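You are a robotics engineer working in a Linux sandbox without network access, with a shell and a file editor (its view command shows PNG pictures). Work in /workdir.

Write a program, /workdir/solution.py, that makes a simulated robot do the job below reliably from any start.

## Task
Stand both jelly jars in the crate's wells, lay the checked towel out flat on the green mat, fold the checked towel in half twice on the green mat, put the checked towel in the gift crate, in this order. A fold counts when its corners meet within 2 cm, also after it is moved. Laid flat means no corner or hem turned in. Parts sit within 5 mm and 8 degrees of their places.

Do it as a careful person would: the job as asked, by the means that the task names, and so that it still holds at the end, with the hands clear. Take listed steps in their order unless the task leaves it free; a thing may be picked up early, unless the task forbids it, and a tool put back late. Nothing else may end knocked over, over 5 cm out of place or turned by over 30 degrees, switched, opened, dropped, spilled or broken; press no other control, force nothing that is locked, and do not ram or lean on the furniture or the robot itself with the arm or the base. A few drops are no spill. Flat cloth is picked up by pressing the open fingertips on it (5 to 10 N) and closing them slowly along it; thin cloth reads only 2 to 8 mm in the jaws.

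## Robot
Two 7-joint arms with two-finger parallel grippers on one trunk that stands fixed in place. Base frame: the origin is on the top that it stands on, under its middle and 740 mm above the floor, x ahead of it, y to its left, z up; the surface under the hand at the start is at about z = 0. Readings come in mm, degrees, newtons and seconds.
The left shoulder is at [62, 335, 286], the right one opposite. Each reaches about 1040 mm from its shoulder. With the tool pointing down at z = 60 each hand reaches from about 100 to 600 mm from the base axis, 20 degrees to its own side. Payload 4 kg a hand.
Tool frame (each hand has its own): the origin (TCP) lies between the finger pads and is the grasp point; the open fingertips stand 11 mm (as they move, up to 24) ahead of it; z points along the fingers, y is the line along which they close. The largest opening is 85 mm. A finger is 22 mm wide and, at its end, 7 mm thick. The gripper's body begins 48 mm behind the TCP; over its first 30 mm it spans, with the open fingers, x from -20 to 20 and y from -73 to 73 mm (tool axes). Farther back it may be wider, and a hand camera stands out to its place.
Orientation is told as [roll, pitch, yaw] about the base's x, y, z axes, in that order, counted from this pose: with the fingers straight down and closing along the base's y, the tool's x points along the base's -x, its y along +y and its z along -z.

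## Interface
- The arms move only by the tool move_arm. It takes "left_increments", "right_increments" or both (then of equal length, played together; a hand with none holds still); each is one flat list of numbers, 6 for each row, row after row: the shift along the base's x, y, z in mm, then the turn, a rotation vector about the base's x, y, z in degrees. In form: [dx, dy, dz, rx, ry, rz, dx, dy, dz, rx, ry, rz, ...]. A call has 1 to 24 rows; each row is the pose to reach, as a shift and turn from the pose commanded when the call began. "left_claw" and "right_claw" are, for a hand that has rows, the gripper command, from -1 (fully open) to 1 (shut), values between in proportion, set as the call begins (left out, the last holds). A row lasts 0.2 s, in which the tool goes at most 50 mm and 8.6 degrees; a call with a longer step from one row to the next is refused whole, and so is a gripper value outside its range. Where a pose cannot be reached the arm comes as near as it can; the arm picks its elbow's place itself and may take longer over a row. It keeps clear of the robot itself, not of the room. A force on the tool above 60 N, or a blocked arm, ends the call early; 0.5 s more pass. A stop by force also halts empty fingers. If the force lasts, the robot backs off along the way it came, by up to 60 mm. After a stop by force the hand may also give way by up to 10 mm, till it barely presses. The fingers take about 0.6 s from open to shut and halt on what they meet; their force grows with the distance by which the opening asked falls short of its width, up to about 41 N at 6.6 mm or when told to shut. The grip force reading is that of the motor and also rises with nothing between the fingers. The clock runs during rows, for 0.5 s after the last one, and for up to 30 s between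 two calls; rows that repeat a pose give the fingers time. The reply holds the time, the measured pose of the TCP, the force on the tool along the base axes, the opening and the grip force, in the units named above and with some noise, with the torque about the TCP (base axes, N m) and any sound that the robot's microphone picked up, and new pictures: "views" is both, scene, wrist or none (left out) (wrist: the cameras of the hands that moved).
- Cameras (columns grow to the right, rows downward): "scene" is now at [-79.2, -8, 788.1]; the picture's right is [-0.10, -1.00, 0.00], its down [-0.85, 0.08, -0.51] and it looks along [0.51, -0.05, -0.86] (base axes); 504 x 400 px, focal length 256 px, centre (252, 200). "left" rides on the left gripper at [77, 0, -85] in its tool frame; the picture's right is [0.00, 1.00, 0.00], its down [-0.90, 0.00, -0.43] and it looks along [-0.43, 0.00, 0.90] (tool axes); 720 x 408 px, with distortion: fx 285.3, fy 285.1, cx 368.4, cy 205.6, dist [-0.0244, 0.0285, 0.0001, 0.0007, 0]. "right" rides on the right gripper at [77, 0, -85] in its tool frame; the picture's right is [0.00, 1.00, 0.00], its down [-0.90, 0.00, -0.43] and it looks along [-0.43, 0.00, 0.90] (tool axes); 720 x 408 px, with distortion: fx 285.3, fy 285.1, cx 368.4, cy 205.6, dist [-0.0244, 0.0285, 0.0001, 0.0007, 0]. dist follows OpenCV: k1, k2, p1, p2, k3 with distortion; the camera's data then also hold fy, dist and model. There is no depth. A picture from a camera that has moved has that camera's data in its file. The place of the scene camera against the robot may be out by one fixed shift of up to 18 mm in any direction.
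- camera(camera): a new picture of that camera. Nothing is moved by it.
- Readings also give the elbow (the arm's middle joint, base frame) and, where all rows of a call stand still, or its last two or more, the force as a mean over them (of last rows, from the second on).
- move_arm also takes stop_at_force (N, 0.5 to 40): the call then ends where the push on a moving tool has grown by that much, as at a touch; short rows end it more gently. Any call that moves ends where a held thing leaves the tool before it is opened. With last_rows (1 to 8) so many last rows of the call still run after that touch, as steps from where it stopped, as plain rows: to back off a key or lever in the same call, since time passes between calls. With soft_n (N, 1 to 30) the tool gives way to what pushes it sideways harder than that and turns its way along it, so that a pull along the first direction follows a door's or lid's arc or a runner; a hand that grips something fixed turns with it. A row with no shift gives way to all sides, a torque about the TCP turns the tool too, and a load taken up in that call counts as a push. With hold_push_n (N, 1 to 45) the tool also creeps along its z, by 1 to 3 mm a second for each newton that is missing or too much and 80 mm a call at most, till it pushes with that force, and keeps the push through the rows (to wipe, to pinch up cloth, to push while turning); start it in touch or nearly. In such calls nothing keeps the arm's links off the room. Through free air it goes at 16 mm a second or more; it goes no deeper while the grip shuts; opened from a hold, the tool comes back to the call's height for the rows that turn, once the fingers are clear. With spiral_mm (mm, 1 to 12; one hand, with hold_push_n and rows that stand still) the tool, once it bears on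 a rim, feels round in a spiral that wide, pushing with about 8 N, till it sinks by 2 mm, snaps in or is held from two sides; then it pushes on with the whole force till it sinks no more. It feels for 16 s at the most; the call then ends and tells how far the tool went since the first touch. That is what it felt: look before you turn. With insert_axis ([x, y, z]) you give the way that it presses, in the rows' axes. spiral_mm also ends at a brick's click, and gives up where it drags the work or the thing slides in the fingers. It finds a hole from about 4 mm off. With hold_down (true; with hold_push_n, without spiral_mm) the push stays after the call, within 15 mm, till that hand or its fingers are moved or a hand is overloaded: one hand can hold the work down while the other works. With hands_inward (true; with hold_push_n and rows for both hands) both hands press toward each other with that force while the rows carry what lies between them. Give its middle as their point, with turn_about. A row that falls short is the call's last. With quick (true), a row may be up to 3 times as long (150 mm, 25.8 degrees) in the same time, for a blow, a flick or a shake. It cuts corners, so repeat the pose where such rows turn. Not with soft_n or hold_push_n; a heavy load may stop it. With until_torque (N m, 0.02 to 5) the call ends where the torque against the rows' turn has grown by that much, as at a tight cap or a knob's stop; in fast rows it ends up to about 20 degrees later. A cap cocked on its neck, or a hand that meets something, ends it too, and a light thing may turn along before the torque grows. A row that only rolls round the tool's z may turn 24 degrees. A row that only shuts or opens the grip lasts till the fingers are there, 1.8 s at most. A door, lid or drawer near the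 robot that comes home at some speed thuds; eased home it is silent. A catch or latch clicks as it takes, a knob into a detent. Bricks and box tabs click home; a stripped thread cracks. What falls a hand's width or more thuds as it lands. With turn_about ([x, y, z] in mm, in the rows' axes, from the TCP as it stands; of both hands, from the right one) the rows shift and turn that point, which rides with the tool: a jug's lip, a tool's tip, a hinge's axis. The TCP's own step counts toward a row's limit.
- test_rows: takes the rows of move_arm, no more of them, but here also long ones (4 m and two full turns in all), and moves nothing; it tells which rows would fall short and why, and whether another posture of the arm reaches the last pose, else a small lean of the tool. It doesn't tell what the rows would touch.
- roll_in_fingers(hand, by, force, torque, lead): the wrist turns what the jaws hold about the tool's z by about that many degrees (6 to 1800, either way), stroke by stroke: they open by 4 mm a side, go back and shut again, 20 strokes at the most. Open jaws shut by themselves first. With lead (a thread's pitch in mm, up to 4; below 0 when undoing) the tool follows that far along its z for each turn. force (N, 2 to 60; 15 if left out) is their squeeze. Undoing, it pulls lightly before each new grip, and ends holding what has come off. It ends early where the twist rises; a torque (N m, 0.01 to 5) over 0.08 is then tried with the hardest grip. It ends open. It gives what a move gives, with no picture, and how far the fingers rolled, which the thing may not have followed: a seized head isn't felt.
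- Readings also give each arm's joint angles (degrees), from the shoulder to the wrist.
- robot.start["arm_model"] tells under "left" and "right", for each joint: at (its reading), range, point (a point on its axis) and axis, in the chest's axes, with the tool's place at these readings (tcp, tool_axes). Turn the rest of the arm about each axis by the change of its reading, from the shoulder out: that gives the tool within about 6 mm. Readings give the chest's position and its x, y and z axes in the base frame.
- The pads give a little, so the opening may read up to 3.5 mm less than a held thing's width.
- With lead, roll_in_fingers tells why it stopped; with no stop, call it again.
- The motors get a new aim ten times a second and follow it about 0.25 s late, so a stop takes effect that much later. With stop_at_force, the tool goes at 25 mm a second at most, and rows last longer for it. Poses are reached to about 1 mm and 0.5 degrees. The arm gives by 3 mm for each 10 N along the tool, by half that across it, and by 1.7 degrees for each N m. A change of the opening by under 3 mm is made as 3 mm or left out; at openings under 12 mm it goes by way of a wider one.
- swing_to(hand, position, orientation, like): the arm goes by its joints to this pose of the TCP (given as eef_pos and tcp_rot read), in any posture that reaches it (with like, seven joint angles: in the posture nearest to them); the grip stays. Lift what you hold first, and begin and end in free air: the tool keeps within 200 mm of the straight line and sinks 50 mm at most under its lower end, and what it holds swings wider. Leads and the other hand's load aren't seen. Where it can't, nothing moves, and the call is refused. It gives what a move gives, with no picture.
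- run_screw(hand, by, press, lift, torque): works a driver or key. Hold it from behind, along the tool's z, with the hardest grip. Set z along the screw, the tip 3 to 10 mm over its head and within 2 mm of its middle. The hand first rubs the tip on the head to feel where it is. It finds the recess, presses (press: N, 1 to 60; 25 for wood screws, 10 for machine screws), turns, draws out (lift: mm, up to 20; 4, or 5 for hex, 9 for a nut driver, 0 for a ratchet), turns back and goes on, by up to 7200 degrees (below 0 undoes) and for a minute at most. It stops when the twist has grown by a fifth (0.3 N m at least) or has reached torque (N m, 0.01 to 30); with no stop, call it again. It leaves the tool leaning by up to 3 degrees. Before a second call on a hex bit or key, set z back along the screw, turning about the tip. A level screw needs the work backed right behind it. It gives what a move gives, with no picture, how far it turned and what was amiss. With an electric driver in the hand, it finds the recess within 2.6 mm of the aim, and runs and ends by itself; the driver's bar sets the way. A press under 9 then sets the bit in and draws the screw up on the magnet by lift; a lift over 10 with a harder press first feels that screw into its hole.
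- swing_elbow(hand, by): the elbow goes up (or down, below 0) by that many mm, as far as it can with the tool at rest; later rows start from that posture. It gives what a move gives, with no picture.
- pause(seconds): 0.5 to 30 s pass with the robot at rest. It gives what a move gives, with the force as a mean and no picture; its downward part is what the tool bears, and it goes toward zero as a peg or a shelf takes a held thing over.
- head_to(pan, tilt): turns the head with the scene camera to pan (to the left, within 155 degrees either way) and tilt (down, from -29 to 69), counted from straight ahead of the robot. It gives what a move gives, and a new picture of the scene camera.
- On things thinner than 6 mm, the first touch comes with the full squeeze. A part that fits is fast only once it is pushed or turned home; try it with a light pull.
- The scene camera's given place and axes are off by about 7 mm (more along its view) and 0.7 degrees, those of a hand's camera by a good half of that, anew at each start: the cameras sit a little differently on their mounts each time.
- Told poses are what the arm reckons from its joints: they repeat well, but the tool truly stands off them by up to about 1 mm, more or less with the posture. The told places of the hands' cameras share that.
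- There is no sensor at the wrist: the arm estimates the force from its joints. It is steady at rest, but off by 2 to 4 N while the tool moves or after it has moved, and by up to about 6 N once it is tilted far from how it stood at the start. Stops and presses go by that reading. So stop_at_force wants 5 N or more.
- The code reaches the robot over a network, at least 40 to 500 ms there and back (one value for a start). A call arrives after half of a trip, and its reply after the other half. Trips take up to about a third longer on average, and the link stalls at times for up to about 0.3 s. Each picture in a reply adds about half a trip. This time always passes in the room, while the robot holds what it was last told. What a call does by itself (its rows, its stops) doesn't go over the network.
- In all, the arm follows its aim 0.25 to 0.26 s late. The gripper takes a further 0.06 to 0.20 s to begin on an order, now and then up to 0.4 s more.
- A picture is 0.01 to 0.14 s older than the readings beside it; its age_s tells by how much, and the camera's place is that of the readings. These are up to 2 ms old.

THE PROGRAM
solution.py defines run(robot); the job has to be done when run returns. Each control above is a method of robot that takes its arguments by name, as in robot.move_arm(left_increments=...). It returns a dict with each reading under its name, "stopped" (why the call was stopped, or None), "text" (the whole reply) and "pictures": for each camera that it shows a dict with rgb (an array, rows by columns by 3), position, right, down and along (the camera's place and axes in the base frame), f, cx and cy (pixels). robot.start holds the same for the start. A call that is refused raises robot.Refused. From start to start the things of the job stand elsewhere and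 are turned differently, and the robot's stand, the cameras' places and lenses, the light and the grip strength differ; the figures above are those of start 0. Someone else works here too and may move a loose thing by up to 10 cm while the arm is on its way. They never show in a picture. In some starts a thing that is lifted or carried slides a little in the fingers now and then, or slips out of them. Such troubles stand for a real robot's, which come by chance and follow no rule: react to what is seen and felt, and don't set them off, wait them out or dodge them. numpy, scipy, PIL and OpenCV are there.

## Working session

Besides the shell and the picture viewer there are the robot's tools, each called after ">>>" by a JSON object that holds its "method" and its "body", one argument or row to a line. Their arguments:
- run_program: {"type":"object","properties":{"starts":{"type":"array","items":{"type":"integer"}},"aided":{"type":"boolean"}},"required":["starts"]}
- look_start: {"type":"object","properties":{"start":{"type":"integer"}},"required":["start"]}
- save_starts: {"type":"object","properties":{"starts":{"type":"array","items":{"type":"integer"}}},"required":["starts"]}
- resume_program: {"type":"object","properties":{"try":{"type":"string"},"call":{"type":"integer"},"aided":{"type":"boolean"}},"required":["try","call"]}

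Start 0 reads:
time: 0.0
left_eef_pos: [368.6, 75.0, 340.0]
left_tcp_rot: [0.0, 0.0, 0.0]
left_contact_force: [0.0, 0.0, 0.0]
left_torque: [0.0, 0.0, 0.0]
left_grip_width: 85.0
left_grasp_force: 0.2
left_joint angles: [25.1, 13.3, -18.4, 85.9, 4.2, 81.5, 136.3]
left_elbow: [148.8, 295.2, 696.0]
right_eef_pos: [541.6, -304.5, 254.8]
right_tcp_rot: [0.0, 0.0, 0.1]
right_contact_force: [0.0, 0.0, 0.0]
right_torque: [0.0, 0.0, 0.0]
right_grip_width: 85.0
right_grasp_force: 0.1
right_joint angles: [-31.2, 39.6, -63.0, 81.2, 35.2, 80.3, 148.0]
right_elbow: [281.0, -474.0, 614.0]
chest position: [-0.0, 0.0, 285.7]
chest axes: [[1.0, 0.0, 0.0], [0.0, 1.0, 0.0], [0.0, 0.0, 1.0]]
head pan, tilt: [-5.7, 59.0]
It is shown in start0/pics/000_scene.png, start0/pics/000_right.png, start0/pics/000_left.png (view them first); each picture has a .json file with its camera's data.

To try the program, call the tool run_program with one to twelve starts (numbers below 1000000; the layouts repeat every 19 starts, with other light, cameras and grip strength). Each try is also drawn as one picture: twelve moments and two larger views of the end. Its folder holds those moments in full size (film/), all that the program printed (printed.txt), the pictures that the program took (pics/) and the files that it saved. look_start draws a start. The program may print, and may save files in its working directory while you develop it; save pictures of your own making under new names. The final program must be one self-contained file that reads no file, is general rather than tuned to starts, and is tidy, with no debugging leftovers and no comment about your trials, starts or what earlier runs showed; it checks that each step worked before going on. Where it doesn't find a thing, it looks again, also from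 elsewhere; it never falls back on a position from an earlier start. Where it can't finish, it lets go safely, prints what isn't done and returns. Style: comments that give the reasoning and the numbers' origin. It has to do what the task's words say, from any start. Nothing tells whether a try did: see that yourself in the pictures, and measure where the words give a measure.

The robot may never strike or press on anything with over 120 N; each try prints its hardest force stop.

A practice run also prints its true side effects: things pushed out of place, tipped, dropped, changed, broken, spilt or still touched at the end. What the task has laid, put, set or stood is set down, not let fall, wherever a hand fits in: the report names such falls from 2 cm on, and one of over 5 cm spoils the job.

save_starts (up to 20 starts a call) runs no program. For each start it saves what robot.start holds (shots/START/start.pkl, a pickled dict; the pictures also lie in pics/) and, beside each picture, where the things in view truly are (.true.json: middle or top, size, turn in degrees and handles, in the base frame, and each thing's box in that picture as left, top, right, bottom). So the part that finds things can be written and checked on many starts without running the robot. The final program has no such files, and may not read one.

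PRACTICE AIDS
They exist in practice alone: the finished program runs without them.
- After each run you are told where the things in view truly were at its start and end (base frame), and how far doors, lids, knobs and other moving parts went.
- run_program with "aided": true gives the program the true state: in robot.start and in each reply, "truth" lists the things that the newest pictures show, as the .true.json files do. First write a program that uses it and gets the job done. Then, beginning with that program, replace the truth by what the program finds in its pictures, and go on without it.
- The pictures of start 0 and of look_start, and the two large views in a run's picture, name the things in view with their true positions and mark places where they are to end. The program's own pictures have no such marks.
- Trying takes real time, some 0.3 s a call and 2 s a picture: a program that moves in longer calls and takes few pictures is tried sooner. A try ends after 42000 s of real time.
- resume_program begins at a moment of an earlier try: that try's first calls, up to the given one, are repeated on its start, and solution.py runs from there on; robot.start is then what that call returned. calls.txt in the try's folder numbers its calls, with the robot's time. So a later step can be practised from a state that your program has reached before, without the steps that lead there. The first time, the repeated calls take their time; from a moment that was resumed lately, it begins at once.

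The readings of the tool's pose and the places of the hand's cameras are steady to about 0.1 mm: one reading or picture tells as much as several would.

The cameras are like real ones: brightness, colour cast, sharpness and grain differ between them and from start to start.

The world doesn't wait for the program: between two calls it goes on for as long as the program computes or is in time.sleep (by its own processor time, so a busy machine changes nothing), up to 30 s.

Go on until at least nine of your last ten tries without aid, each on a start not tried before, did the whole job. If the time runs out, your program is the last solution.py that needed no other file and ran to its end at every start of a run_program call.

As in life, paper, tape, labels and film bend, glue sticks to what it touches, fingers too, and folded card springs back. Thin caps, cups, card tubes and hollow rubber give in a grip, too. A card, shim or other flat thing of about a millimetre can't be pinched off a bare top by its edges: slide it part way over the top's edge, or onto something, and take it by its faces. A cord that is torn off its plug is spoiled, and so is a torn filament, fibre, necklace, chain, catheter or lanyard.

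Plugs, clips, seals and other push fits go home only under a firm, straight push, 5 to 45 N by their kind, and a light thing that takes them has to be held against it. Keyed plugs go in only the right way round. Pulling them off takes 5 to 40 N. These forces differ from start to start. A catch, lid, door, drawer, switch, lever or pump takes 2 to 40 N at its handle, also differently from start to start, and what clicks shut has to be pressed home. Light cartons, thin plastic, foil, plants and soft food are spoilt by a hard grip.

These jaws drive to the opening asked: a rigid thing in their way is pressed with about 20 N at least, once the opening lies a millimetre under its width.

```bash
cd /workdir; ls -laR . | head -50; cat start0/pics/*.json; nproc; free -g; python3 -c "import cv2, scipy, numpy, sys; print(cv2.__version__, scipy.__version__, numpy.__version__, sys.version)"; pip list 2>/dev/null
```

```text
.:
total 16
drwxr-xr-x  4 agent agent 4096 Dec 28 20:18 .
drwxr-xr-x 22 root  root  4096 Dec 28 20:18 ..
drwxr-xr-x  2 agent agent 4096 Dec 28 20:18 pics
drwxr-xr-x  3 agent agent 4096 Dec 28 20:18 start0

./pics:
total 8
drwxr-xr-x 2 agent agent 4096 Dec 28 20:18 .
drwxr-xr-x 4 agent agent 4096 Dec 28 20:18 ..

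./start0:
total 12
drwxr-xr-x 3 agent agent 4096 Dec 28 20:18 .
drwxr-xr-x 4 agent agent 4096 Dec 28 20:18 ..
drwxr-xr-x 2 agent agent 4096 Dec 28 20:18 pics

./start0/pics:
total 968
drwxr-xr-x 2 agent agent   4096 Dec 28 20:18 .
drwxr-xr-x 3 agent agent   4096 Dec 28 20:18 ..
-rw-r--r-- 1 agent agent    270 Jan  1  1970 000_left.json
-rw-r--r-- 1 agent agent 316227 Jan  1  1970 000_left.png
-rw-r--r-- 1 agent agent    271 Jan  1  1970 000_right.json
-rw-r--r-- 1 agent agent 316987 Jan  1  1970 000_right.png
-rw-r--r-- 1 agent agent    194 Jan  1  1970 000_scene.json
-rw-r--r-- 1 agent agent 330938 Jan  1  1970 000_scene.png
{"position": [291.9, 75.0, 425.1], "right": [0.0009, 1.0, -0.0006], "down": [0.9029, -0.0005, 0.4299], "along": [0.4299, -0.001, -0.9029], "f": 285.3, "cx": 368.4, "cy": 205.6, "fy": 285.1, "dist": [-0.0244, 0.0285, 0.0001, 0.0007, 0], "model": "radial", "age_s": 0.053}{"position": [464.4, -304.0, 340.5], "right": [-0.0004, 1.0, 0.0002], "down": [0.9028, 0.0004, 0.4302], "along": [0.4302, 0.0003, -0.9028], "f": 285.3, "cx": 368.4, "cy": 205.6, "fy": 285.1, "dist": [-0.0244, 0.0285, 0.0001, 0.0007, 0], "model": "radial", "age_s": 0.033}{"position": [-79.2, -8.0, 788.1], "right": [-0.0985, -0.9951, 0.0], "down": [-0.8533, 0.0844, -0.5145], "along": [0.512, -0.0507, -0.8575], "f": 255.8, "cx": 252.0, "cy": 200.0, "age_s": 0.042}2
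               total        used        free      shared  buff/cache   available
Mem:               3           0           3           0           0           3
Swap:              0           0           0
4.12.0 1.16.1 2.3.5 3.13.15 (main, Aug  5 2026, 12:25:43) [GCC 15.3.0]
```

View /workdir/start0/pics/000_scene.png

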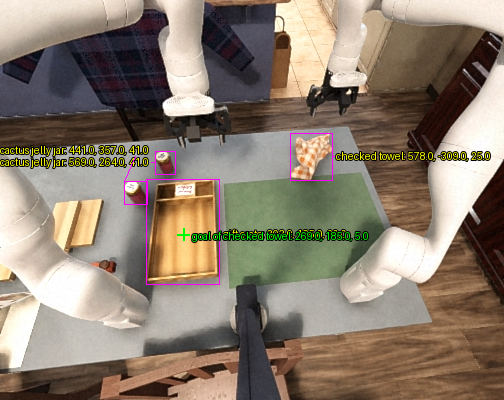

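View /workdir/start0/pics/000_right.png

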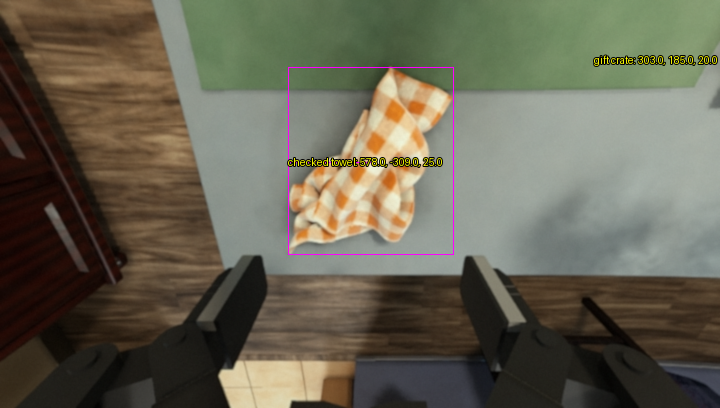

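View /workdir/start0/pics/000_left.png

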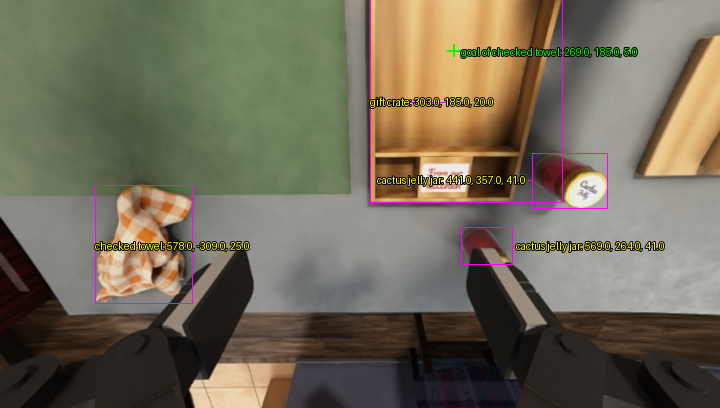

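>>> {"method": "save_starts", "body": {
  "starts": [0,1,2,3,4,5,6,7,8,9,10,11,12,13,14,15,16,17,18]
}}

```text
shots/0: start.pkl, pics/000_scene.true.json, pics/000_right.true.json, pics/000_left.true.json
shots/1: start.pkl, pics/000_scene.true.json, pics/000_right.true.json, pics/000_left.true.json
shots/2: start.pkl, pics/000_scene.true.json, pics/000_right.true.json, pics/000_left.true.json
shots/3: start.pkl, pics/000_scene.true.json, pics/000_right.true.json, pics/000_left.true.json
shots/4: start.pkl, pics/000_scene.true.json, pics/000_right.true.json, pics/000_left.true.json
shots/5: start.pkl, pics/000_scene.true.json, pics/000_right.true.json, pics/000_left.true.json
shots/6: start.pkl, pics/000_scene.true.json, pics/000_right.true.json, pics/000_left.true.json
shots/7: start.pkl, pics/000_scene.true.json, pics/000_right.true.json, pics/000_left.true.json
shots/8: start.pkl, pics/000_scene.true.json, pics/000_right.true.json, pics/000_left.true.json
shots/9: start.pkl, pics/000_scene.true.json, pics/000_right.true.json, pics/000_left.true.json
shots/10: start.pkl, pics/000_scene.true.json, pics/000_right.true.json, pics/000_left.true.json
shots/11: start.pkl, pics/000_scene.true.json, pics/000_right.true.json, pics/000_left.true.json
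shots/12: start.pkl, pics/000_scene.true.json, pics/000_right.true.json, pics/000_left.true.json
shots/13: start.pkl, pics/000_scene.true.json, pics/000_right.true.json, pics/000_left.true.json
shots/14: start.pkl, pics/000_scene.true.json, pics/000_right.true.json, pics/000_left.true.json
shots/15: start.pkl, pics/000_scene.true.json, pics/000_right.true.json, pics/000_left.true.json
shots/16: start.pkl, pics/000_scene.true.json, pics/000_right.true.json, pics/000_left.true.json
shots/17: start.pkl, pics/000_scene.true.json, pics/000_right.true.json, pics/000_left.true.json
shots/18: start.pkl, pics/000_scene.true.json, pics/000_right.true.json, pics/000_left.true.json
```

```bash
cd /workdir; ls -la shots/0 shots/0/pics; cat shots/0/pics/000_scene.true.json; echo; python3 -c "
import pickle
s=pickle.load(open('shots/0/start.pkl','rb'))
for k,v in s.items():
    if k=='pictures':
        for c,p in v.items(): print(c,{a:(b if a!='rgb' else b.shape) for a,b in p.items()})
    else: print(k,':',v)
"
```

```text
shots/0:
total 2332
drwxr-xr-x  3 agent agent    4096 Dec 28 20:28 .
drwxr-xr-x 21 agent agent    4096 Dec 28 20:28 ..
drwxr-xr-x  2 agent agent    4096 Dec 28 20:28 pics
-rw-r--r--  1 agent agent 2372254 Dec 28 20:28 start.pkl

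shots/0/pics:
total 1016
drwxr-xr-x 2 agent agent   4096 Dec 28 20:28 .
drwxr-xr-x 3 agent agent   4096 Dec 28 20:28 ..
-rw-r--r-- 1 agent agent    270 Jan  1  1970 000_left.json
-rw-r--r-- 1 agent agent 327085 Jan  1  1970 000_left.png
-rw-r--r-- 1 agent agent   1044 Jan  1  1970 000_left.true.json
-rw-r--r-- 1 agent agent    271 Jan  1  1970 000_right.json
-rw-r--r-- 1 agent agent 336289 Jan  1  1970 000_right.png
-rw-r--r-- 1 agent agent    985 Jan  1  1970 000_right.true.json
-rw-r--r-- 1 agent agent    194 Jan  1  1970 000_scene.json
-rw-r--r-- 1 agent agent 339009 Jan  1  1970 000_scene.png
-rw-r--r-- 1 agent agent   1046 Jan  1  1970 000_scene.true.json
{"time_s": 0.0, "things": [{"name": "cactus jelly jar", "centre": [569.0, 264.0, 41.0], "size": [56.0, 56.0, 82.0], "yaw": -40.0, "tilt": 0, "foot_top_z": [0.0, 82.0], "box": [155, 151, 175, 174]}, {"name": "cactus jelly jar", "centre": [441.0, 357.0, 41.0], "size": [56.0, 56.0, 82.0], "yaw": 64.0, "tilt": 0, "foot_top_z": [0.0, 82.0], "box": [124, 181, 147, 204]}, {"name": "checked towel", "centre": [578.0, -309.0, 25.0], "corners": [[656.0, -263.0, 33.0], [488.0, -209.0, 1.0], [458.0, -281.0, 19.0], [684.0, -408.0, 25.0]], "top_z": 73.0, "own_corners": [[684.0, -408.0, 25.0], [593.0, -399.0, 1.0], [488.0, -209.0, 1.0], [617.0, -369.0, 46.0]], "lies_open": 0.19, "box": [290, 133, 332, 180]}, {"name": "green mat", "top": [285.0, -220.0, 2.0], "size": [530.0, 380.0], "yaw": 90.0}, {"name": "gift crate", "top": [269.0, 185.0, 5.0], "size": [196.0, 267.0], "yaw": 90.0}, {"name": "gift crate", "centre": [303.0, 185.0, 20.0], "size": [208.0, 347.0, 40.0], "yaw": 90.0, "tilt": 0, "foot_top_z": [0.0, 40.0], "box": [146, 179, 219, 284]}]}
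stopped : None
text : time: 0.0
left_eef_pos: [368.6, 75.0, 340.0]
left_tcp_rot: [0.0, 0.0, 0.0]
left_contact_force: [0.0, 0.0, 0.0]
left_torque: [0.0, 0.0, 0.0]
left_grip_width: 85.0
left_grasp_force: 0.2
left_joint angles: [25.1, 13.3, -18.4, 85.9, 4.2, 81.5, 136.3]
left_elbow: [148.8, 295.2, 696.0]
right_eef_pos: [541.6, -304.5, 254.8]
right_tcp_rot: [0.0, 0.0, 0.1]
right_contact_force: [0.0, 0.0, 0.0]
right_torque: [0.0, 0.0, 0.0]
right_grip_width: 85.0
right_grasp_force: 0.1
right_joint angles: [-31.2, 39.6, -63.0, 81.2, 35.2, 80.3, 148.0]
right_elbow: [281.0, -474.0, 614.0]
chest position: [-0.0, 0.0, 285.7]
chest axes: [[1.0, 0.0, 0.0], [0.0, 1.0, 0.0], [0.0, 0.0, 1.0]]
head pan, tilt: [-5.7, 59.0]
time : 0.0
left_eef_pos : [368.6, 75.0, 340.0]
left_tcp_rot : [0.0, 0.0, 0.0]
left_contact_force : [0.0, 0.0, 0.0]
left_torque : [0.0, 0.0, 0.0]
left_grip_width : 85.0
left_grasp_force : 0.2
left_joint angles : [25.1, 13.3, -18.4, 85.9, 4.2, 81.5, 136.3]
left_elbow : [148.8, 295.2, 696.0]
right_eef_pos : [541.6, -304.5, 254.8]
right_tcp_rot : [0.0, 0.0, 0.1]
right_contact_force : [0.0, 0.0, 0.0]
right_torque : [0.0, 0.0, 0.0]
right_grip_width : 85.0
right_grasp_force : 0.1
right_joint angles : [-31.2, 39.6, -63.0, 81.2, 35.2, 80.3, 148.0]
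right_elbow : [281.0, -474.0, 614.0]
chest position : [-0.0, 0.0, 285.7]
chest axes : [[1.0, 0.0, 0.0], [0.0, 1.0, 0.0], [0.0, 0.0, 1.0]]
head pan, tilt : [-5.7, 59.0]
scene {'position': array([-79.2,  -8. , 788.1]), 'right': array([-0.0985, -0.9951,  0.    ]), 'down': array([-0.8533,  0.0844, -0.5145]), 'along': array([ 0.512 , -0.0507, -0.8575]), 'f': 255.8, 'cx': 252.0, 'cy': 200.0, 'age_s': 0.042, 'rgb': (400, 504, 3)}
right {'position': array([ 464.4, -304. ,  340.5]), 'right': array([-4.e-04,  1.e+00,  2.e-04]), 'down': array([9.028e-01, 4.000e-04, 4.302e-01]), 'along': array([ 4.302e-01,  3.000e-04, -9.028e-01]), 'f': 285.3, 'cx': 368.4, 'cy': 205.6, 'fy': 285.1, 'dist': array([-0.0244,  0.0285,  0.0001,  0.0007,  0.    ]), 'model': 'radial', 'age_s': 0.033, 'rgb': (408, 720, 3)}
left {'position': array([291.9,  75. , 425.1]), 'right': array([ 9.e-04,  1.e+00, -6.e-04]), 'down': array([ 9.029e-01, -5.000e-04,  4.299e-01]), 'along': array([ 0.4299, -0.001 , -0.9029]), 'f': 285.3, 'cx': 368.4, 'cy': 205.6, 'fy': 285.1, 'dist': array([-0.0244,  0.0285,  0.0001,  0.0007,  0.    ]), 'model': 'radial', 'age_s': 0.053, 'rgb': (408, 720, 3)}
arm_model : {'left': {'at': [25.11, 13.34, -18.42, 85.86, 4.21, 81.47, 136.32], 'range': [[-175.0, 175.0], [-126.0, 126.0], [-175.0, 175.0], [2.0, 145.0], [-175.0, 175.0], [-117.0, 117.0], [-175.0, 175.0]], 'point': [[60.0, 330.0, -128.3], [62.3, 334.9, 0.0], [108.9, 320.0, 204.7], [148.6, 294.8, 409.9], [293.3, 147.8, 379.5], [368.9, 75.3, 363.8], [368.8, 75.1, 196.3]], 'axis': [[0.0, 0.0, -1.0], [0.4243, 0.9055, 0.0], [0.209, -0.0979, 0.973], [0.681, 0.7287, -0.0729], [0.7151, -0.6831, -0.1482], [0.6907, 0.7231, -0.0003], [-0.0001, -0.0003, -1.0]], 'slides': [False, False, False, False, False, False, False], 'tcp': [368.8, 75.0, 54.3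], 'tool_axes': [[-1.0, 0.0002, 0.0001], [0.0002, 1.0, -0.0003], [-0.0001, -0.0003, -1.0]]}, 'right': {'at': [-31.17, 39.61, -62.98, 81.19, 35.17, 80.27, 147.97], 'range': [[-175.0, 175.0], [-126.0, 126.0], [-175.0, 175.0], [2.0, 145.0], [-175.0, 175.0], [-117.0, 117.0], [-175.0, 175.0]], 'point': [[60.0, -330.0, -128.3], [57.2, -334.6, 0.0], [168.7, -409.5, 162.1], [281.2, -474.1, 327.8], [453.0, -360.2, 296.4], [541.4, -304.6, 278.6], [541.4, -304.4, 111.1]], 'axis': [[0.0, 0.0, 1.0], [0.5176, 0.8557, 0.0], [-0.5455, 0.3299, -0.7705], [-0.3521, 0.744, 0.5679], [-0.8351, -0.5237, 0.1683], [-0.5312, 0.8472, 0.0001], [-0.0006, -0.0004, 1.0]], 'slides': [False, False, False, False, False, False, False], 'tcp': [541.5, -304.4, -30.9], 'tool_axes': [[-1.0, -0.001, -0.0006], [-0.001, 1.0, 0.0004], [0.0006, 0.0004, -1.0]]}}
```

```bash
cd /workdir; mkdir -p dev view; cat > dev/ov.py <<'E'
import pickle, json, numpy as np, cv2
ims=[]
for i in range(19):
    s=pickle.load(open(f'shots/{i}/start.pkl','rb'))
    t=json.load(open(f'shots/{i}/pics/000_scene.true.json'))
    print('--',i, s['left_eef_pos'], s['left_tcp_rot'], s['right_eef_pos'], s['right_tcp_rot'], s['head pan, tilt'], s['chest position'], s['pictures']['scene']['position'], s['pictures']['scene']['f'], s['pictures']['left']['f'],s['pictures']['left']['rgb'].shape)
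    for th in t['things']:
        print('   ',{k:v for k,v in th.items() if k not in('box','tilt','corners')})
    im=s['pictures']['scene']['rgb'].copy()
    cv2.putText(im,str(i),(5,25),0,0.9,(255,0,0),2)
    ims.append(im)
ims.append(np.zeros_like(ims[0]))
for k in range(0,20,6):
    g=ims[k:k+6]
    while len(g)<6: g.append(np.zeros_like(ims[0]))
    cv2.imwrite(f'view/ov{k}.png',np.vstack([np.hstack(g[:3]),np.hstack(g[3:])])[...,::-1])
E
python3 dev/ov.py
```

```text
-- 0 [368.6, 75.0, 340.0] [0.0, 0.0, 0.0] [541.6, -304.5, 254.8] [0.0, 0.0, 0.1] [-5.7, 59.0] [-0.0, 0.0, 285.7] [-79.2  -8.  788.1] 255.8 285.3 (408, 720, 3)
    {'name': 'cactus jelly jar', 'centre': [569.0, 264.0, 41.0], 'size': [56.0, 56.0, 82.0], 'yaw': -40.0, 'foot_top_z': [0.0, 82.0]}
    {'name': 'cactus jelly jar', 'centre': [441.0, 357.0, 41.0], 'size': [56.0, 56.0, 82.0], 'yaw': 64.0, 'foot_top_z': [0.0, 82.0]}
    {'name': 'checked towel', 'centre': [578.0, -309.0, 25.0], 'top_z': 73.0, 'own_corners': [[684.0, -408.0, 25.0], [593.0, -399.0, 1.0], [488.0, -209.0, 1.0], [617.0, -369.0, 46.0]], 'lies_open': 0.19}
    {'name': 'green mat', 'top': [285.0, -220.0, 2.0], 'size': [530.0, 380.0], 'yaw': 90.0}
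    {'name': 'gift crate', 'top': [269.0, 185.0, 5.0], 'size': [196.0, 267.0], 'yaw': 90.0}
    {'name': 'gift crate', 'centre': [303.0, 185.0, 20.0], 'size': [208.0, 347.0, 40.0], 'yaw': 90.0, 'foot_top_z': [0.0, 40.0]}
-- 1 [423.6, 178.4, 326.3] [-0.1, 0.0, 0.0] [457.5, -293.6, 289.7] [-0.1, -0.1, 0.0] [-3.5, 53.5] [0.0, 0.0, 285.7] [-71.   -5.5 796.4] 225.4 285.3 (408, 720, 3)
    {'name': 'cactus jelly jar', 'centre': [537.0, 324.0, 41.0], 'size': [56.0, 56.0, 82.0], 'yaw': -132.0, 'foot_top_z': [0.0, 82.0]}
    {'name': 'cactus jelly jar', 'centre': [447.0, 370.0, 41.0], 'size': [56.0, 56.0, 82.0], 'yaw': 177.0, 'foot_top_z': [0.0, 82.0]}
    {'name': 'checked towel', 'centre': [593.0, -257.0, 26.0], 'top_z': 82.0, 'own_corners': [[711.0, -332.0, 23.0], [637.0, -345.0, 1.0], [519.0, -190.0, 2.0], [674.0, -308.0, 37.0]], 'lies_open': 0.19}
    {'name': 'green mat', 'top': [285.0, -220.0, 2.0], 'size': [530.0, 380.0], 'yaw': 90.0}
    {'name': 'gift crate', 'top': [269.0, 185.0, 5.0], 'size': [196.0, 267.0], 'yaw': 90.0}
    {'name': 'gift crate', 'centre': [303.0, 185.0, 20.0], 'size': [208.0, 347.0, 40.0], 'yaw': 90.0, 'foot_top_z': [0.0, 40.0]}
-- 2 [425.6, 174.0, 313.2] [0.0, 0.0, 0.1] [409.0, -210.7, 343.7] [0.0, 0.0, 0.0] [-6.4, 59.4] [-0.1, -0.0, 285.8] [-79.9  -9.  787.5] 234.0 285.3 (408, 720, 3)
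    {'name': 'cactus jelly jar', 'centre': [558.0, 366.0, 41.0], 'size': [56.0, 56.0, 82.0], 'yaw': 148.0, 'foot_top_z': [0.0, 82.0]}
    {'name': 'cactus jelly jar', 'centre': [370.0, 410.0, 41.0], 'size': [56.0, 56.0, 82.0], 'yaw': -112.0, 'foot_top_z': [0.0, 82.0]}
    {'name': 'checked towel', 'centre': [608.0, -293.0, 25.0], 'top_z': 78.0, 'own_corners': [[690.0, -415.0, 14.0], [601.0, -389.0, 12.0], [572.0, -209.0, 4.0], [649.0, -346.0, 46.0]], 'lies_open': 0.19}
    {'name': 'green mat', 'top': [285.0, -220.0, 2.0], 'size': [530.0, 380.0], 'yaw': 90.0}
    {'name': 'gift crate', 'top': [269.0, 185.0, 5.0], 'size': [196.0, 267.0], 'yaw': 90.0}
    {'name': 'gift crate', 'centre': [303.0, 185.0, 20.0], 'size': [208.0, 347.0, 40.0], 'yaw': 90.0, 'foot_top_z': [0.0, 40.0]}
-- 3 [410.1, 208.2, 324.8] [0.0, -0.1, -0.1] [478.8, -258.2, 313.3] [0.0, -0.1, -0.1] [-4.0, 60.1] [0.0, -0.1, 285.9] [-80.5  -5.5 786.6] 203.7 285.3 (408, 720, 3)
    {'name': 'cactus jelly jar', 'centre': [414.0, 348.0, 41.0], 'size': [56.0, 56.0, 82.0], 'yaw': -21.0, 'foot_top_z': [0.0, 82.0]}
    {'name': 'cactus jelly jar', 'centre': [305.0, 411.0, 41.0], 'size': [56.0, 56.0, 82.0], 'yaw': -103.0, 'foot_top_z': [0.0, 82.0]}
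    {'name': 'checked towel', 'centre': [564.0, -214.0, 24.0], 'top_z': 66.0, 'own_corners': [[678.0, -309.0, 15.0], [581.0, -306.0, 11.0], [468.0, -123.0, 3.0], [620.0, -260.0, 58.0]], 'lies_open': 0.2}
    {'name': 'green mat', 'top': [285.0, -220.0, 2.0], 'size': [530.0, 380.0], 'yaw': 90.0}
    {'name': 'gift crate', 'top': [269.0, 185.0, 5.0], 'size': [196.0, 267.0], 'yaw': 90.0}
    {'name': 'gift crate', 'centre': [303.0, 185.0, 20.0], 'size': [208.0, 347.0, 40.0], 'yaw': 90.0, 'foot_top_z': [0.0, 40.0]}
-- 4 [536.6, 85.2, 329.1] [0.0, 0.0, 0.0] [362.5, -282.9, 353.0] [0.0, 0.0, 0.0] [-10.9, 62.0] [0.1, -0.1, 285.7] [-84.8 -14.5 783.9] 260.4 285.3 (408, 720, 3)
    {'name': 'cactus jelly jar', 'centre': [558.0, 291.0, 41.0], 'size': [56.0, 56.0, 82.0], 'yaw': 145.0, 'foot_top_z': [0.0, 82.0]}
    {'name': 'cactus jelly jar', 'centre': [402.0, 381.0, 41.0], 'size': [56.0, 56.0, 82.0], 'yaw': -11.0, 'foot_top_z': [0.0, 82.0]}
    {'name': 'checked towel', 'centre': [635.0, -311.0, 22.0], 'top_z': 72.0, 'own_corners': [[726.0, -433.0, 18.0], [639.0, -435.0, 1.0], [592.0, -214.0, 1.0], [697.0, -307.0, 3.0]], 'lies_open': 0.21}
    {'name': 'green mat', 'top': [285.0, -270.0, 2.0], 'size': [530.0, 380.0], 'yaw': 90.0}
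    {'name': 'gift crate', 'top': [269.0, 135.0, 5.0], 'size': [196.0, 267.0], 'yaw': 90.0}
    {'name': 'gift crate', 'centre': [303.0, 135.0, 20.0], 'size': [208.0, 347.0, 40.0], 'yaw': 90.0, 'foot_top_z': [0.0, 40.0]}
-- 5 [443.7, 120.3, 287.9] [0.0, 0.0, 0.0] [372.7, -269.6, 340.6] [0.0, -0.1, -0.1] [3.0, 63.3] [-0.0, -0.1, 285.9] [-85.6   3.9 782.2] 208.7 285.3 (408, 720, 3)
    {'name': 'cactus jelly jar', 'centre': [276.0, 435.0, 41.0], 'size': [56.0, 56.0, 82.0], 'yaw': -103.0, 'foot_top_z': [0.0, 82.0]}
    {'name': 'cactus jelly jar', 'centre': [405.0, 373.0, 41.0], 'size': [56.0, 56.0, 82.0], 'yaw': 177.0, 'foot_top_z': [0.0, 82.0]}
    {'name': 'checked towel', 'centre': [578.0, -328.0, 23.0], 'top_z': 62.0, 'own_corners': [[662.0, -442.0, 20.0], [566.0, -426.0, 1.0], [465.0, -234.0, 9.0], [634.0, -407.0, 37.0]], 'lies_open': 0.21}
    {'name': 'green mat', 'top': [285.0, -220.0, 2.0], 'size': [530.0, 380.0], 'yaw': 90.0}
    {'name': 'gift crate', 'top': [269.0, 185.0, 5.0], 'size': [196.0, 267.0], 'yaw': 90.0}
    {'name': 'gift crate', 'centre': [303.0, 185.0, 20.0], 'size': [208.0, 347.0, 40.0], 'yaw': 90.0, 'foot_top_z': [0.0, 40.0]}
-- 6 [442.8, 124.6, 305.1] [0.0, 0.1, 0.1] [429.7, -166.6, 314.3] [0.0, -0.1, -0.1] [-8.5, 60.5] [-0.1, 0.0, 285.6] [-81.9 -11.7 786. ] 259.4 285.3 (408, 720, 3)
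    {'name': 'cactus jelly jar', 'centre': [602.0, 305.0, 41.0], 'size': [56.0, 56.0, 82.0], 'yaw': 139.0, 'foot_top_z': [0.0, 82.0]}
    {'name': 'cactus jelly jar', 'centre': [216.0, 349.0, 41.0], 'size': [56.0, 56.0, 82.0], 'yaw': 72.0, 'foot_top_z': [0.0, 82.0]}
    {'name': 'checked towel', 'centre': [526.0, -273.0, 22.0], 'top_z': 58.0, 'own_corners': [[584.0, -413.0, 12.0], [505.0, -369.0, 3.0], [470.0, -180.0, 3.0], [581.0, -290.0, 43.0]], 'lies_open': 0.22}
    {'name': 'green mat', 'top': [285.0, -220.0, 2.0], 'size': [530.0, 380.0], 'yaw': 90.0}
    {'name': 'gift crate', 'top': [269.0, 185.0, 5.0], 'size': [196.0, 267.0], 'yaw': 90.0}
    {'name': 'gift crate', 'centre': [303.0, 185.0, 20.0], 'size': [208.0, 347.0, 40.0], 'yaw': 90.0, 'foot_top_z': [0.0, 40.0]}
-- 7 [453.0, 83.1, 257.0] [0.1, 0.0, 0.0] [452.3, -301.9, 322.5] [0.0, -0.1, -0.1] [-10.8, 56.2] [-0.1, -0.2, 285.7] [-76.2 -15.9 792.2] 213.3 285.3 (408, 720, 3)
    {'name': 'cactus jelly jar', 'centre': [473.0, 343.0, 41.0], 'size': [56.0, 56.0, 82.0], 'yaw': 130.0, 'foot_top_z': [0.0, 82.0]}
    {'name': 'cactus jelly jar', 'centre': [281.0, 343.0, 41.0], 'size': [56.0, 56.0, 82.0], 'yaw': -121.0, 'foot_top_z': [0.0, 82.0]}
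    {'name': 'checked towel', 'centre': [612.0, -312.0, 19.0], 'top_z': 60.0, 'own_corners': [[735.0, -411.0, 16.0], [636.0, -414.0, 5.0], [522.0, -248.0, 1.0], [665.0, -242.0, 24.0]], 'lies_open': 0.22}
    {'name': 'green mat', 'top': [285.0, -270.0, 2.0], 'size': [530.0, 380.0], 'yaw': 90.0}
    {'name': 'gift crate', 'top': [269.0, 135.0, 5.0], 'size': [196.0, 267.0], 'yaw': 90.0}
    {'name': 'gift crate', 'centre': [303.0, 135.0, 20.0], 'size': [208.0, 347.0, 40.0], 'yaw': 90.0, 'foot_top_z': [0.0, 40.0]}
-- 8 [542.9, 25.8, 332.7] [0.0, 0.0, 0.0] [439.4, -320.2, 273.8] [0.0, -0.1, -0.1] [-12.9, 59.4] [0.0, -0.1, 285.9] [-81.4 -18.  787.5] 207.1 285.3 (408, 720, 3)
    {'name': 'cactus jelly jar', 'centre': [602.0, 107.0, 41.0], 'size': [56.0, 56.0, 82.0], 'yaw': -107.0, 'foot_top_z': [0.0, 82.0]}
    {'name': 'cactus jelly jar', 'centre': [385.0, 293.0, 41.0], 'size': [56.0, 56.0, 82.0], 'yaw': -155.0, 'foot_top_z': [0.0, 82.0]}
    {'name': 'checked towel', 'centre': [609.0, -328.0, 17.0], 'top_z': 53.0, 'own_corners': [[696.0, -443.0, 1.0], [609.0, -446.0, 1.0], [575.0, -245.0, 1.0], [663.0, -223.0, 1.0]], 'lies_open': 0.29}
    {'name': 'green mat', 'top': [285.0, -320.0, 2.0], 'size': [530.0, 380.0], 'yaw': 90.0}
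    {'name': 'gift crate', 'top': [269.0, 85.0, 5.0], 'size': [196.0, 267.0], 'yaw': 90.0}
    {'name': 'gift crate', 'centre': [303.0, 85.0, 20.0], 'size': [208.0, 347.0, 40.0], 'yaw': 90.0, 'foot_top_z': [0.0, 40.0]}
-- 9 [443.2, 120.9, 260.9] [0.0, 0.1, 0.1] [490.6, -233.7, 251.5] [0.1, 0.0, -0.1] [-1.5, 64.9] [0.0, 0.1, 285.7] [-88.1  -1.9 780.2] 245.3 285.3 (408, 720, 3)
    {'name': 'cactus jelly jar', 'centre': [477.0, 364.0, 41.0], 'size': [56.0, 56.0, 82.0], 'yaw': 172.0, 'foot_top_z': [0.0, 82.0]}
    {'name': 'cactus jelly jar', 'centre': [311.0, 368.0, 41.0], 'size': [56.0, 56.0, 82.0], 'yaw': -85.0, 'foot_top_z': [0.0, 82.0]}
    {'name': 'checked towel', 'centre': [553.0, -285.0, 24.0], 'top_z': 75.0, 'own_corners': [[637.0, -416.0, 14.0], [543.0, -401.0, 1.0], [442.0, -173.0, 3.0], [610.0, -253.0, 54.0]], 'lies_open': 0.23}
    {'name': 'green mat', 'top': [285.0, -220.0, 2.0], 'size': [530.0, 380.0], 'yaw': 90.0}
    {'name': 'gift crate', 'top': [269.0, 185.0, 5.0], 'size': [196.0, 267.0], 'yaw': 90.0}
    {'name': 'gift crate', 'centre': [303.0, 185.0, 20.0], 'size': [208.0, 347.0, 40.0], 'yaw': 90.0, 'foot_top_z': [0.0, 40.0]}
-- 10 [543.3, 3.0, 310.1] [0.0, 0.0, -0.1] [416.0, -350.0, 330.9] [0.0, -0.2, 0.1] [-14.8, 59.3] [-0.0, 0.1, 285.9] [-81.8 -20.6 787.6] 240.1 285.3 (408, 720, 3)
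    {'name': 'cactus jelly jar', 'centre': [503.0, 331.0, 41.0], 'size': [56.0, 56.0, 82.0], 'yaw': -52.0, 'foot_top_z': [0.0, 82.0]}
    {'name': 'cactus jelly jar', 'centre': [343.0, 267.0, 41.0], 'size': [56.0, 56.0, 82.0], 'yaw': 154.0, 'foot_top_z': [0.0, 82.0]}
    {'name': 'checked towel', 'centre': [579.0, -367.0, 21.0], 'top_z': 57.0, 'own_corners': [[683.0, -474.0, 15.0], [629.0, -474.0, 19.0], [497.0, -275.0, 1.0], [633.0, -388.0, 48.0]], 'lies_open': 0.23}
    {'name': 'green mat', 'top': [285.0, -320.0, 2.0], 'size': [530.0, 380.0], 'yaw': 90.0}
    {'name': 'gift crate', 'top': [269.0, 85.0, 5.0], 'size': [196.0, 267.0], 'yaw': 90.0}
    {'name': 'gift crate', 'centre': [303.0, 85.0, 20.0], 'size': [208.0, 347.0, 40.0], 'yaw': 90.0, 'foot_top_z': [0.0, 40.0]}
-- 11 [540.2, 52.5, 292.8] [0.0, 0.1, 0.0] [464.5, -283.4, 276.6] [0.1, 0.0, -0.2] [-14.6, 61.3] [0.2, 0.1, 285.9] [-84.8 -19.5 784.9] 201.7 285.3 (408, 720, 3)
    {'name': 'cactus jelly jar', 'centre': [503.0, 233.0, 41.0], 'size': [56.0, 56.0, 82.0], 'yaw': 82.0, 'foot_top_z': [0.0, 82.0]}
    {'name': 'cactus jelly jar', 'centre': [267.0, 314.0, 41.0], 'size': [56.0, 56.0, 82.0], 'yaw': -141.0, 'foot_top_z': [0.0, 82.0]}
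    {'name': 'checked towel', 'centre': [531.0, -277.0, 20.0], 'top_z': 61.0, 'own_corners': [[663.0, -339.0, 12.0], [572.0, -373.0, 1.0], [395.0, -270.0, 3.0], [617.0, -300.0, 25.0]], 'lies_open': 0.23}
    {'name': 'green mat', 'top': [235.0, -270.0, 2.0], 'size': [530.0, 380.0], 'yaw': 90.0}
    {'name': 'gift crate', 'top': [219.0, 135.0, 5.0], 'size': [196.0, 267.0], 'yaw': 90.0}
    {'name': 'gift crate', 'centre': [253.0, 135.0, 20.0], 'size': [208.0, 347.0, 40.0], 'yaw': 90.0, 'foot_top_z': [0.0, 40.0]}
-- 12 [434.4, 150.4, 279.8] [0.0, 0.0, 0.0] [482.9, -249.2, 294.9] [0.0, -0.1, 0.0] [-6.2, 60.9] [-0.1, 0.3, 285.8] [-82.1  -8.5 785.5] 225.6 285.3 (408, 720, 3)
    {'name': 'cactus jelly jar', 'centre': [502.0, 411.0, 41.0], 'size': [56.0, 56.0, 82.0], 'yaw': 110.0, 'foot_top_z': [0.0, 82.0]}
    {'name': 'cactus jelly jar', 'centre': [402.0, 355.0, 41.0], 'size': [56.0, 56.0, 82.0], 'yaw': 73.0, 'foot_top_z': [0.0, 82.0]}
    {'name': 'checked towel', 'centre': [536.0, -251.0, 18.0], 'top_z': 60.0, 'own_corners': [[594.0, -391.0, 25.0], [531.0, -359.0, 6.0], [516.0, -159.0, 1.0], [619.0, -147.0, 1.0]], 'lies_open': 0.24}
    {'name': 'green mat', 'top': [285.0, -220.0, 2.0], 'size': [530.0, 380.0], 'yaw': 90.0}
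    {'name': 'gift crate', 'top': [269.0, 185.0, 5.0], 'size': [196.0, 267.0], 'yaw': 90.0}
    {'name': 'gift crate', 'centre': [303.0, 185.0, 20.0], 'size': [208.0, 347.0, 40.0], 'yaw': 90.0, 'foot_top_z': [0.0, 40.0]}
-- 13 [432.9, 154.4, 347.8] [0.0, 0.0, 0.0] [481.2, -252.9, 244.0] [0.0, -0.1, 0.0] [-7.7, 66.0] [0.1, -0.1, 285.7] [-90.5  -9.3 778.9] 229.6 285.3 (408, 720, 3)
    {'name': 'cactus jelly jar', 'centre': [398.0, 402.0, 41.0], 'size': [56.0, 56.0, 82.0], 'yaw': 110.0, 'foot_top_z': [0.0, 82.0]}
    {'name': 'cactus jelly jar', 'centre': [280.0, 395.0, 41.0], 'size': [56.0, 56.0, 82.0], 'yaw': 137.0, 'foot_top_z': [0.0, 82.0]}
    {'name': 'checked towel', 'centre': [547.0, -245.0, 26.0], 'top_z': 74.0, 'own_corners': [[677.0, -310.0, 22.0], [586.0, -331.0, 1.0], [494.0, -194.0, 70.0], [634.0, -262.0, 36.0]], 'lies_open': 0.19}
    {'name': 'green mat', 'top': [285.0, -220.0, 2.0], 'size': [530.0, 380.0], 'yaw': 90.0}
    {'name': 'gift crate', 'top': [269.0, 185.0, 5.0], 'size': [196.0, 267.0], 'yaw': 90.0}
    {'name': 'gift crate', 'centre': [303.0, 185.0, 20.0], 'size': [208.0, 347.0, 40.0], 'yaw': 90.0, 'foot_top_z': [0.0, 40.0]}
-- 14 [452.1, 87.1, 306.8] [0.0, -0.1, 0.0] [473.4, -267.4, 311.2] [0.0, 0.0, 0.0] [-8.2, 61.7] [0.0, 0.0, 286.0] [-83.7 -11.  784.4] 196.7 285.3 (408, 720, 3)
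    {'name': 'cactus jelly jar', 'centre': [352.0, 363.0, 41.0], 'size': [56.0, 56.0, 82.0], 'yaw': 134.0, 'foot_top_z': [0.0, 82.0]}
    {'name': 'cactus jelly jar', 'centre': [241.0, 369.0, 41.0], 'size': [56.0, 56.0, 82.0], 'yaw': 99.0, 'foot_top_z': [0.0, 82.0]}
    {'name': 'checked towel', 'centre': [567.0, -307.0, 21.0], 'top_z': 58.0, 'own_corners': [[688.0, -391.0, 6.0], [610.0, -407.0, 1.0], [472.0, -226.0, 1.0], [613.0, -372.0, 38.0]], 'lies_open': 0.21}
    {'name': 'green mat', 'top': [235.0, -270.0, 2.0], 'size': [530.0, 380.0], 'yaw': 90.0}
    {'name': 'gift crate', 'top': [219.0, 135.0, 5.0], 'size': [196.0, 267.0], 'yaw': 90.0}
    {'name': 'gift crate', 'centre': [253.0, 135.0, 20.0], 'size': [208.0, 347.0, 40.0], 'yaw': 90.0, 'foot_top_z': [0.0, 40.0]}
-- 15 [437.7, 138.8, 298.2] [0.0, 0.1, -0.2] [430.9, -162.4, 286.8] [-0.1, -0.1, -0.1] [-11.2, 67.2] [0.0, -0.1, 285.7] [-93.3 -13.2 777.3] 198.9 285.3 (408, 720, 3)
    {'name': 'cactus jelly jar', 'centre': [379.0, 381.0, 41.0], 'size': [56.0, 56.0, 82.0], 'yaw': -154.0, 'foot_top_z': [0.0, 82.0]}
    {'name': 'cactus jelly jar', 'centre': [271.0, 374.0, 41.0], 'size': [56.0, 56.0, 82.0], 'yaw': -66.0, 'foot_top_z': [0.0, 82.0]}
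    {'name': 'checked towel', 'centre': [562.0, -203.0, 24.0], 'top_z': 65.0, 'own_corners': [[684.0, -287.0, 26.0], [595.0, -287.0, 11.0], [426.0, -150.0, 3.0], [649.0, -240.0, 39.0]], 'lies_open': 0.21}
    {'name': 'green mat', 'top': [285.0, -220.0, 2.0], 'size': [530.0, 380.0], 'yaw': 90.0}
    {'name': 'gift crate', 'top': [269.0, 185.0, 5.0], 'size': [196.0, 267.0], 'yaw': 90.0}
    {'name': 'gift crate', 'centre': [303.0, 185.0, 20.0], 'size': [208.0, 347.0, 40.0], 'yaw': 90.0, 'foot_top_z': [0.0, 40.0]}
-- 16 [450.8, 90.6, 277.8] [0.0, 0.0, 0.0] [456.7, -295.1, 347.9] [0.0, 0.0, -0.1] [-13.6, 58.9] [0.1, 0.0, 285.8] [-80.9 -19.1 788.3] 251.9 285.3 (408, 720, 3)
    {'name': 'cactus jelly jar', 'centre': [236.0, 285.0, 41.0], 'size': [56.0, 56.0, 82.0], 'yaw': 85.0, 'foot_top_z': [0.0, 82.0]}
    {'name': 'cactus jelly jar', 'centre': [469.0, 362.0, 41.0], 'size': [56.0, 56.0, 82.0], 'yaw': 150.0, 'foot_top_z': [0.0, 82.0]}
    {'name': 'checked towel', 'centre': [536.0, -354.0, 20.0], 'top_z': 62.0, 'own_corners': [[625.0, -412.0, 1.0], [514.0, -468.0, 1.0], [469.0, -250.0, 1.0], [627.0, -359.0, 1.0]], 'lies_open': 0.22}
    {'name': 'green mat', 'top': [235.0, -270.0, 2.0], 'size': [530.0, 380.0], 'yaw': 90.0}
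    {'name': 'gift crate', 'top': [219.0, 135.0, 5.0], 'size': [196.0, 267.0], 'yaw': 90.0}
    {'name': 'gift crate', 'centre': [253.0, 135.0, 20.0], 'size': [208.0, 347.0, 40.0], 'yaw': 90.0, 'foot_top_z': [0.0, 40.0]}
-- 17 [428.2, 167.7, 257.3] [0.0, 0.0, 0.0] [531.2, -250.3, 244.1] [0.0, 0.0, 0.0] [-10.1, 53.9] [0.0, 0.1, 285.8] [-72.7 -15.5 795.7] 199.1 285.3 (408, 720, 3)
    {'name': 'cactus jelly jar', 'centre': [262.0, 369.0, 41.0], 'size': [56.0, 56.0, 82.0], 'yaw': -79.0, 'foot_top_z': [0.0, 82.0]}
    {'name': 'cactus jelly jar', 'centre': [402.0, 385.0, 41.0], 'size': [56.0, 56.0, 82.0], 'yaw': -6.0, 'foot_top_z': [0.0, 82.0]}
    {'name': 'checked towel', 'centre': [578.0, -288.0, 21.0], 'top_z': 62.0, 'own_corners': [[674.0, -366.0, 1.0], [570.0, -378.0, 17.0], [488.0, -241.0, 48.0], [652.0, -345.0, 38.0]], 'lies_open': 0.24}
    {'name': 'green mat', 'top': [285.0, -220.0, 2.0], 'size': [530.0, 380.0], 'yaw': 90.0}
    {'name': 'gift crate', 'top': [269.0, 185.0, 5.0], 'size': [196.0, 267.0], 'yaw': 90.0}
    {'name': 'gift crate', 'centre': [303.0, 185.0, 20.0], 'size': [208.0, 347.0, 40.0], 'yaw': 90.0, 'foot_top_z': [0.0, 40.0]}
-- 18 [442.2, 129.6, 264.0] [0.0, 0.0, 0.0] [449.3, -306.0, 285.3] [0.1, 0.0, 0.0] [-2.5, 60.5] [0.0, -0.1, 285.8] [-81.1  -3.4 785.9] 210.1 285.3 (408, 720, 3)
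    {'name': 'cactus jelly jar', 'centre': [502.0, 362.0, 41.0], 'size': [56.0, 56.0, 82.0], 'yaw': 11.0, 'foot_top_z': [0.0, 82.0]}
    {'name': 'cactus jelly jar', 'centre': [308.0, 383.0, 41.0], 'size': [56.0, 56.0, 82.0], 'yaw': 7.0, 'foot_top_z': [0.0, 82.0]}
    {'name': 'checked towel', 'centre': [578.0, -341.0, 27.0], 'top_z': 76.0, 'own_corners': [[660.0, -450.0, 19.0], [568.0, -422.0, 4.0], [536.0, -258.0, 1.0], [565.0, -369.0, 61.0]], 'lies_open': 0.18}
    {'name': 'green mat', 'top': [285.0, -220.0, 2.0], 'size': [530.0, 380.0], 'yaw': 90.0}
    {'name': 'gift crate', 'top': [269.0, 185.0, 5.0], 'size': [196.0, 267.0], 'yaw': 90.0}
    {'name': 'gift crate', 'centre': [303.0, 185.0, 20.0], 'size': [208.0, 347.0, 40.0], 'yaw': 90.0, 'foot_top_z': [0.0, 40.0]}
```

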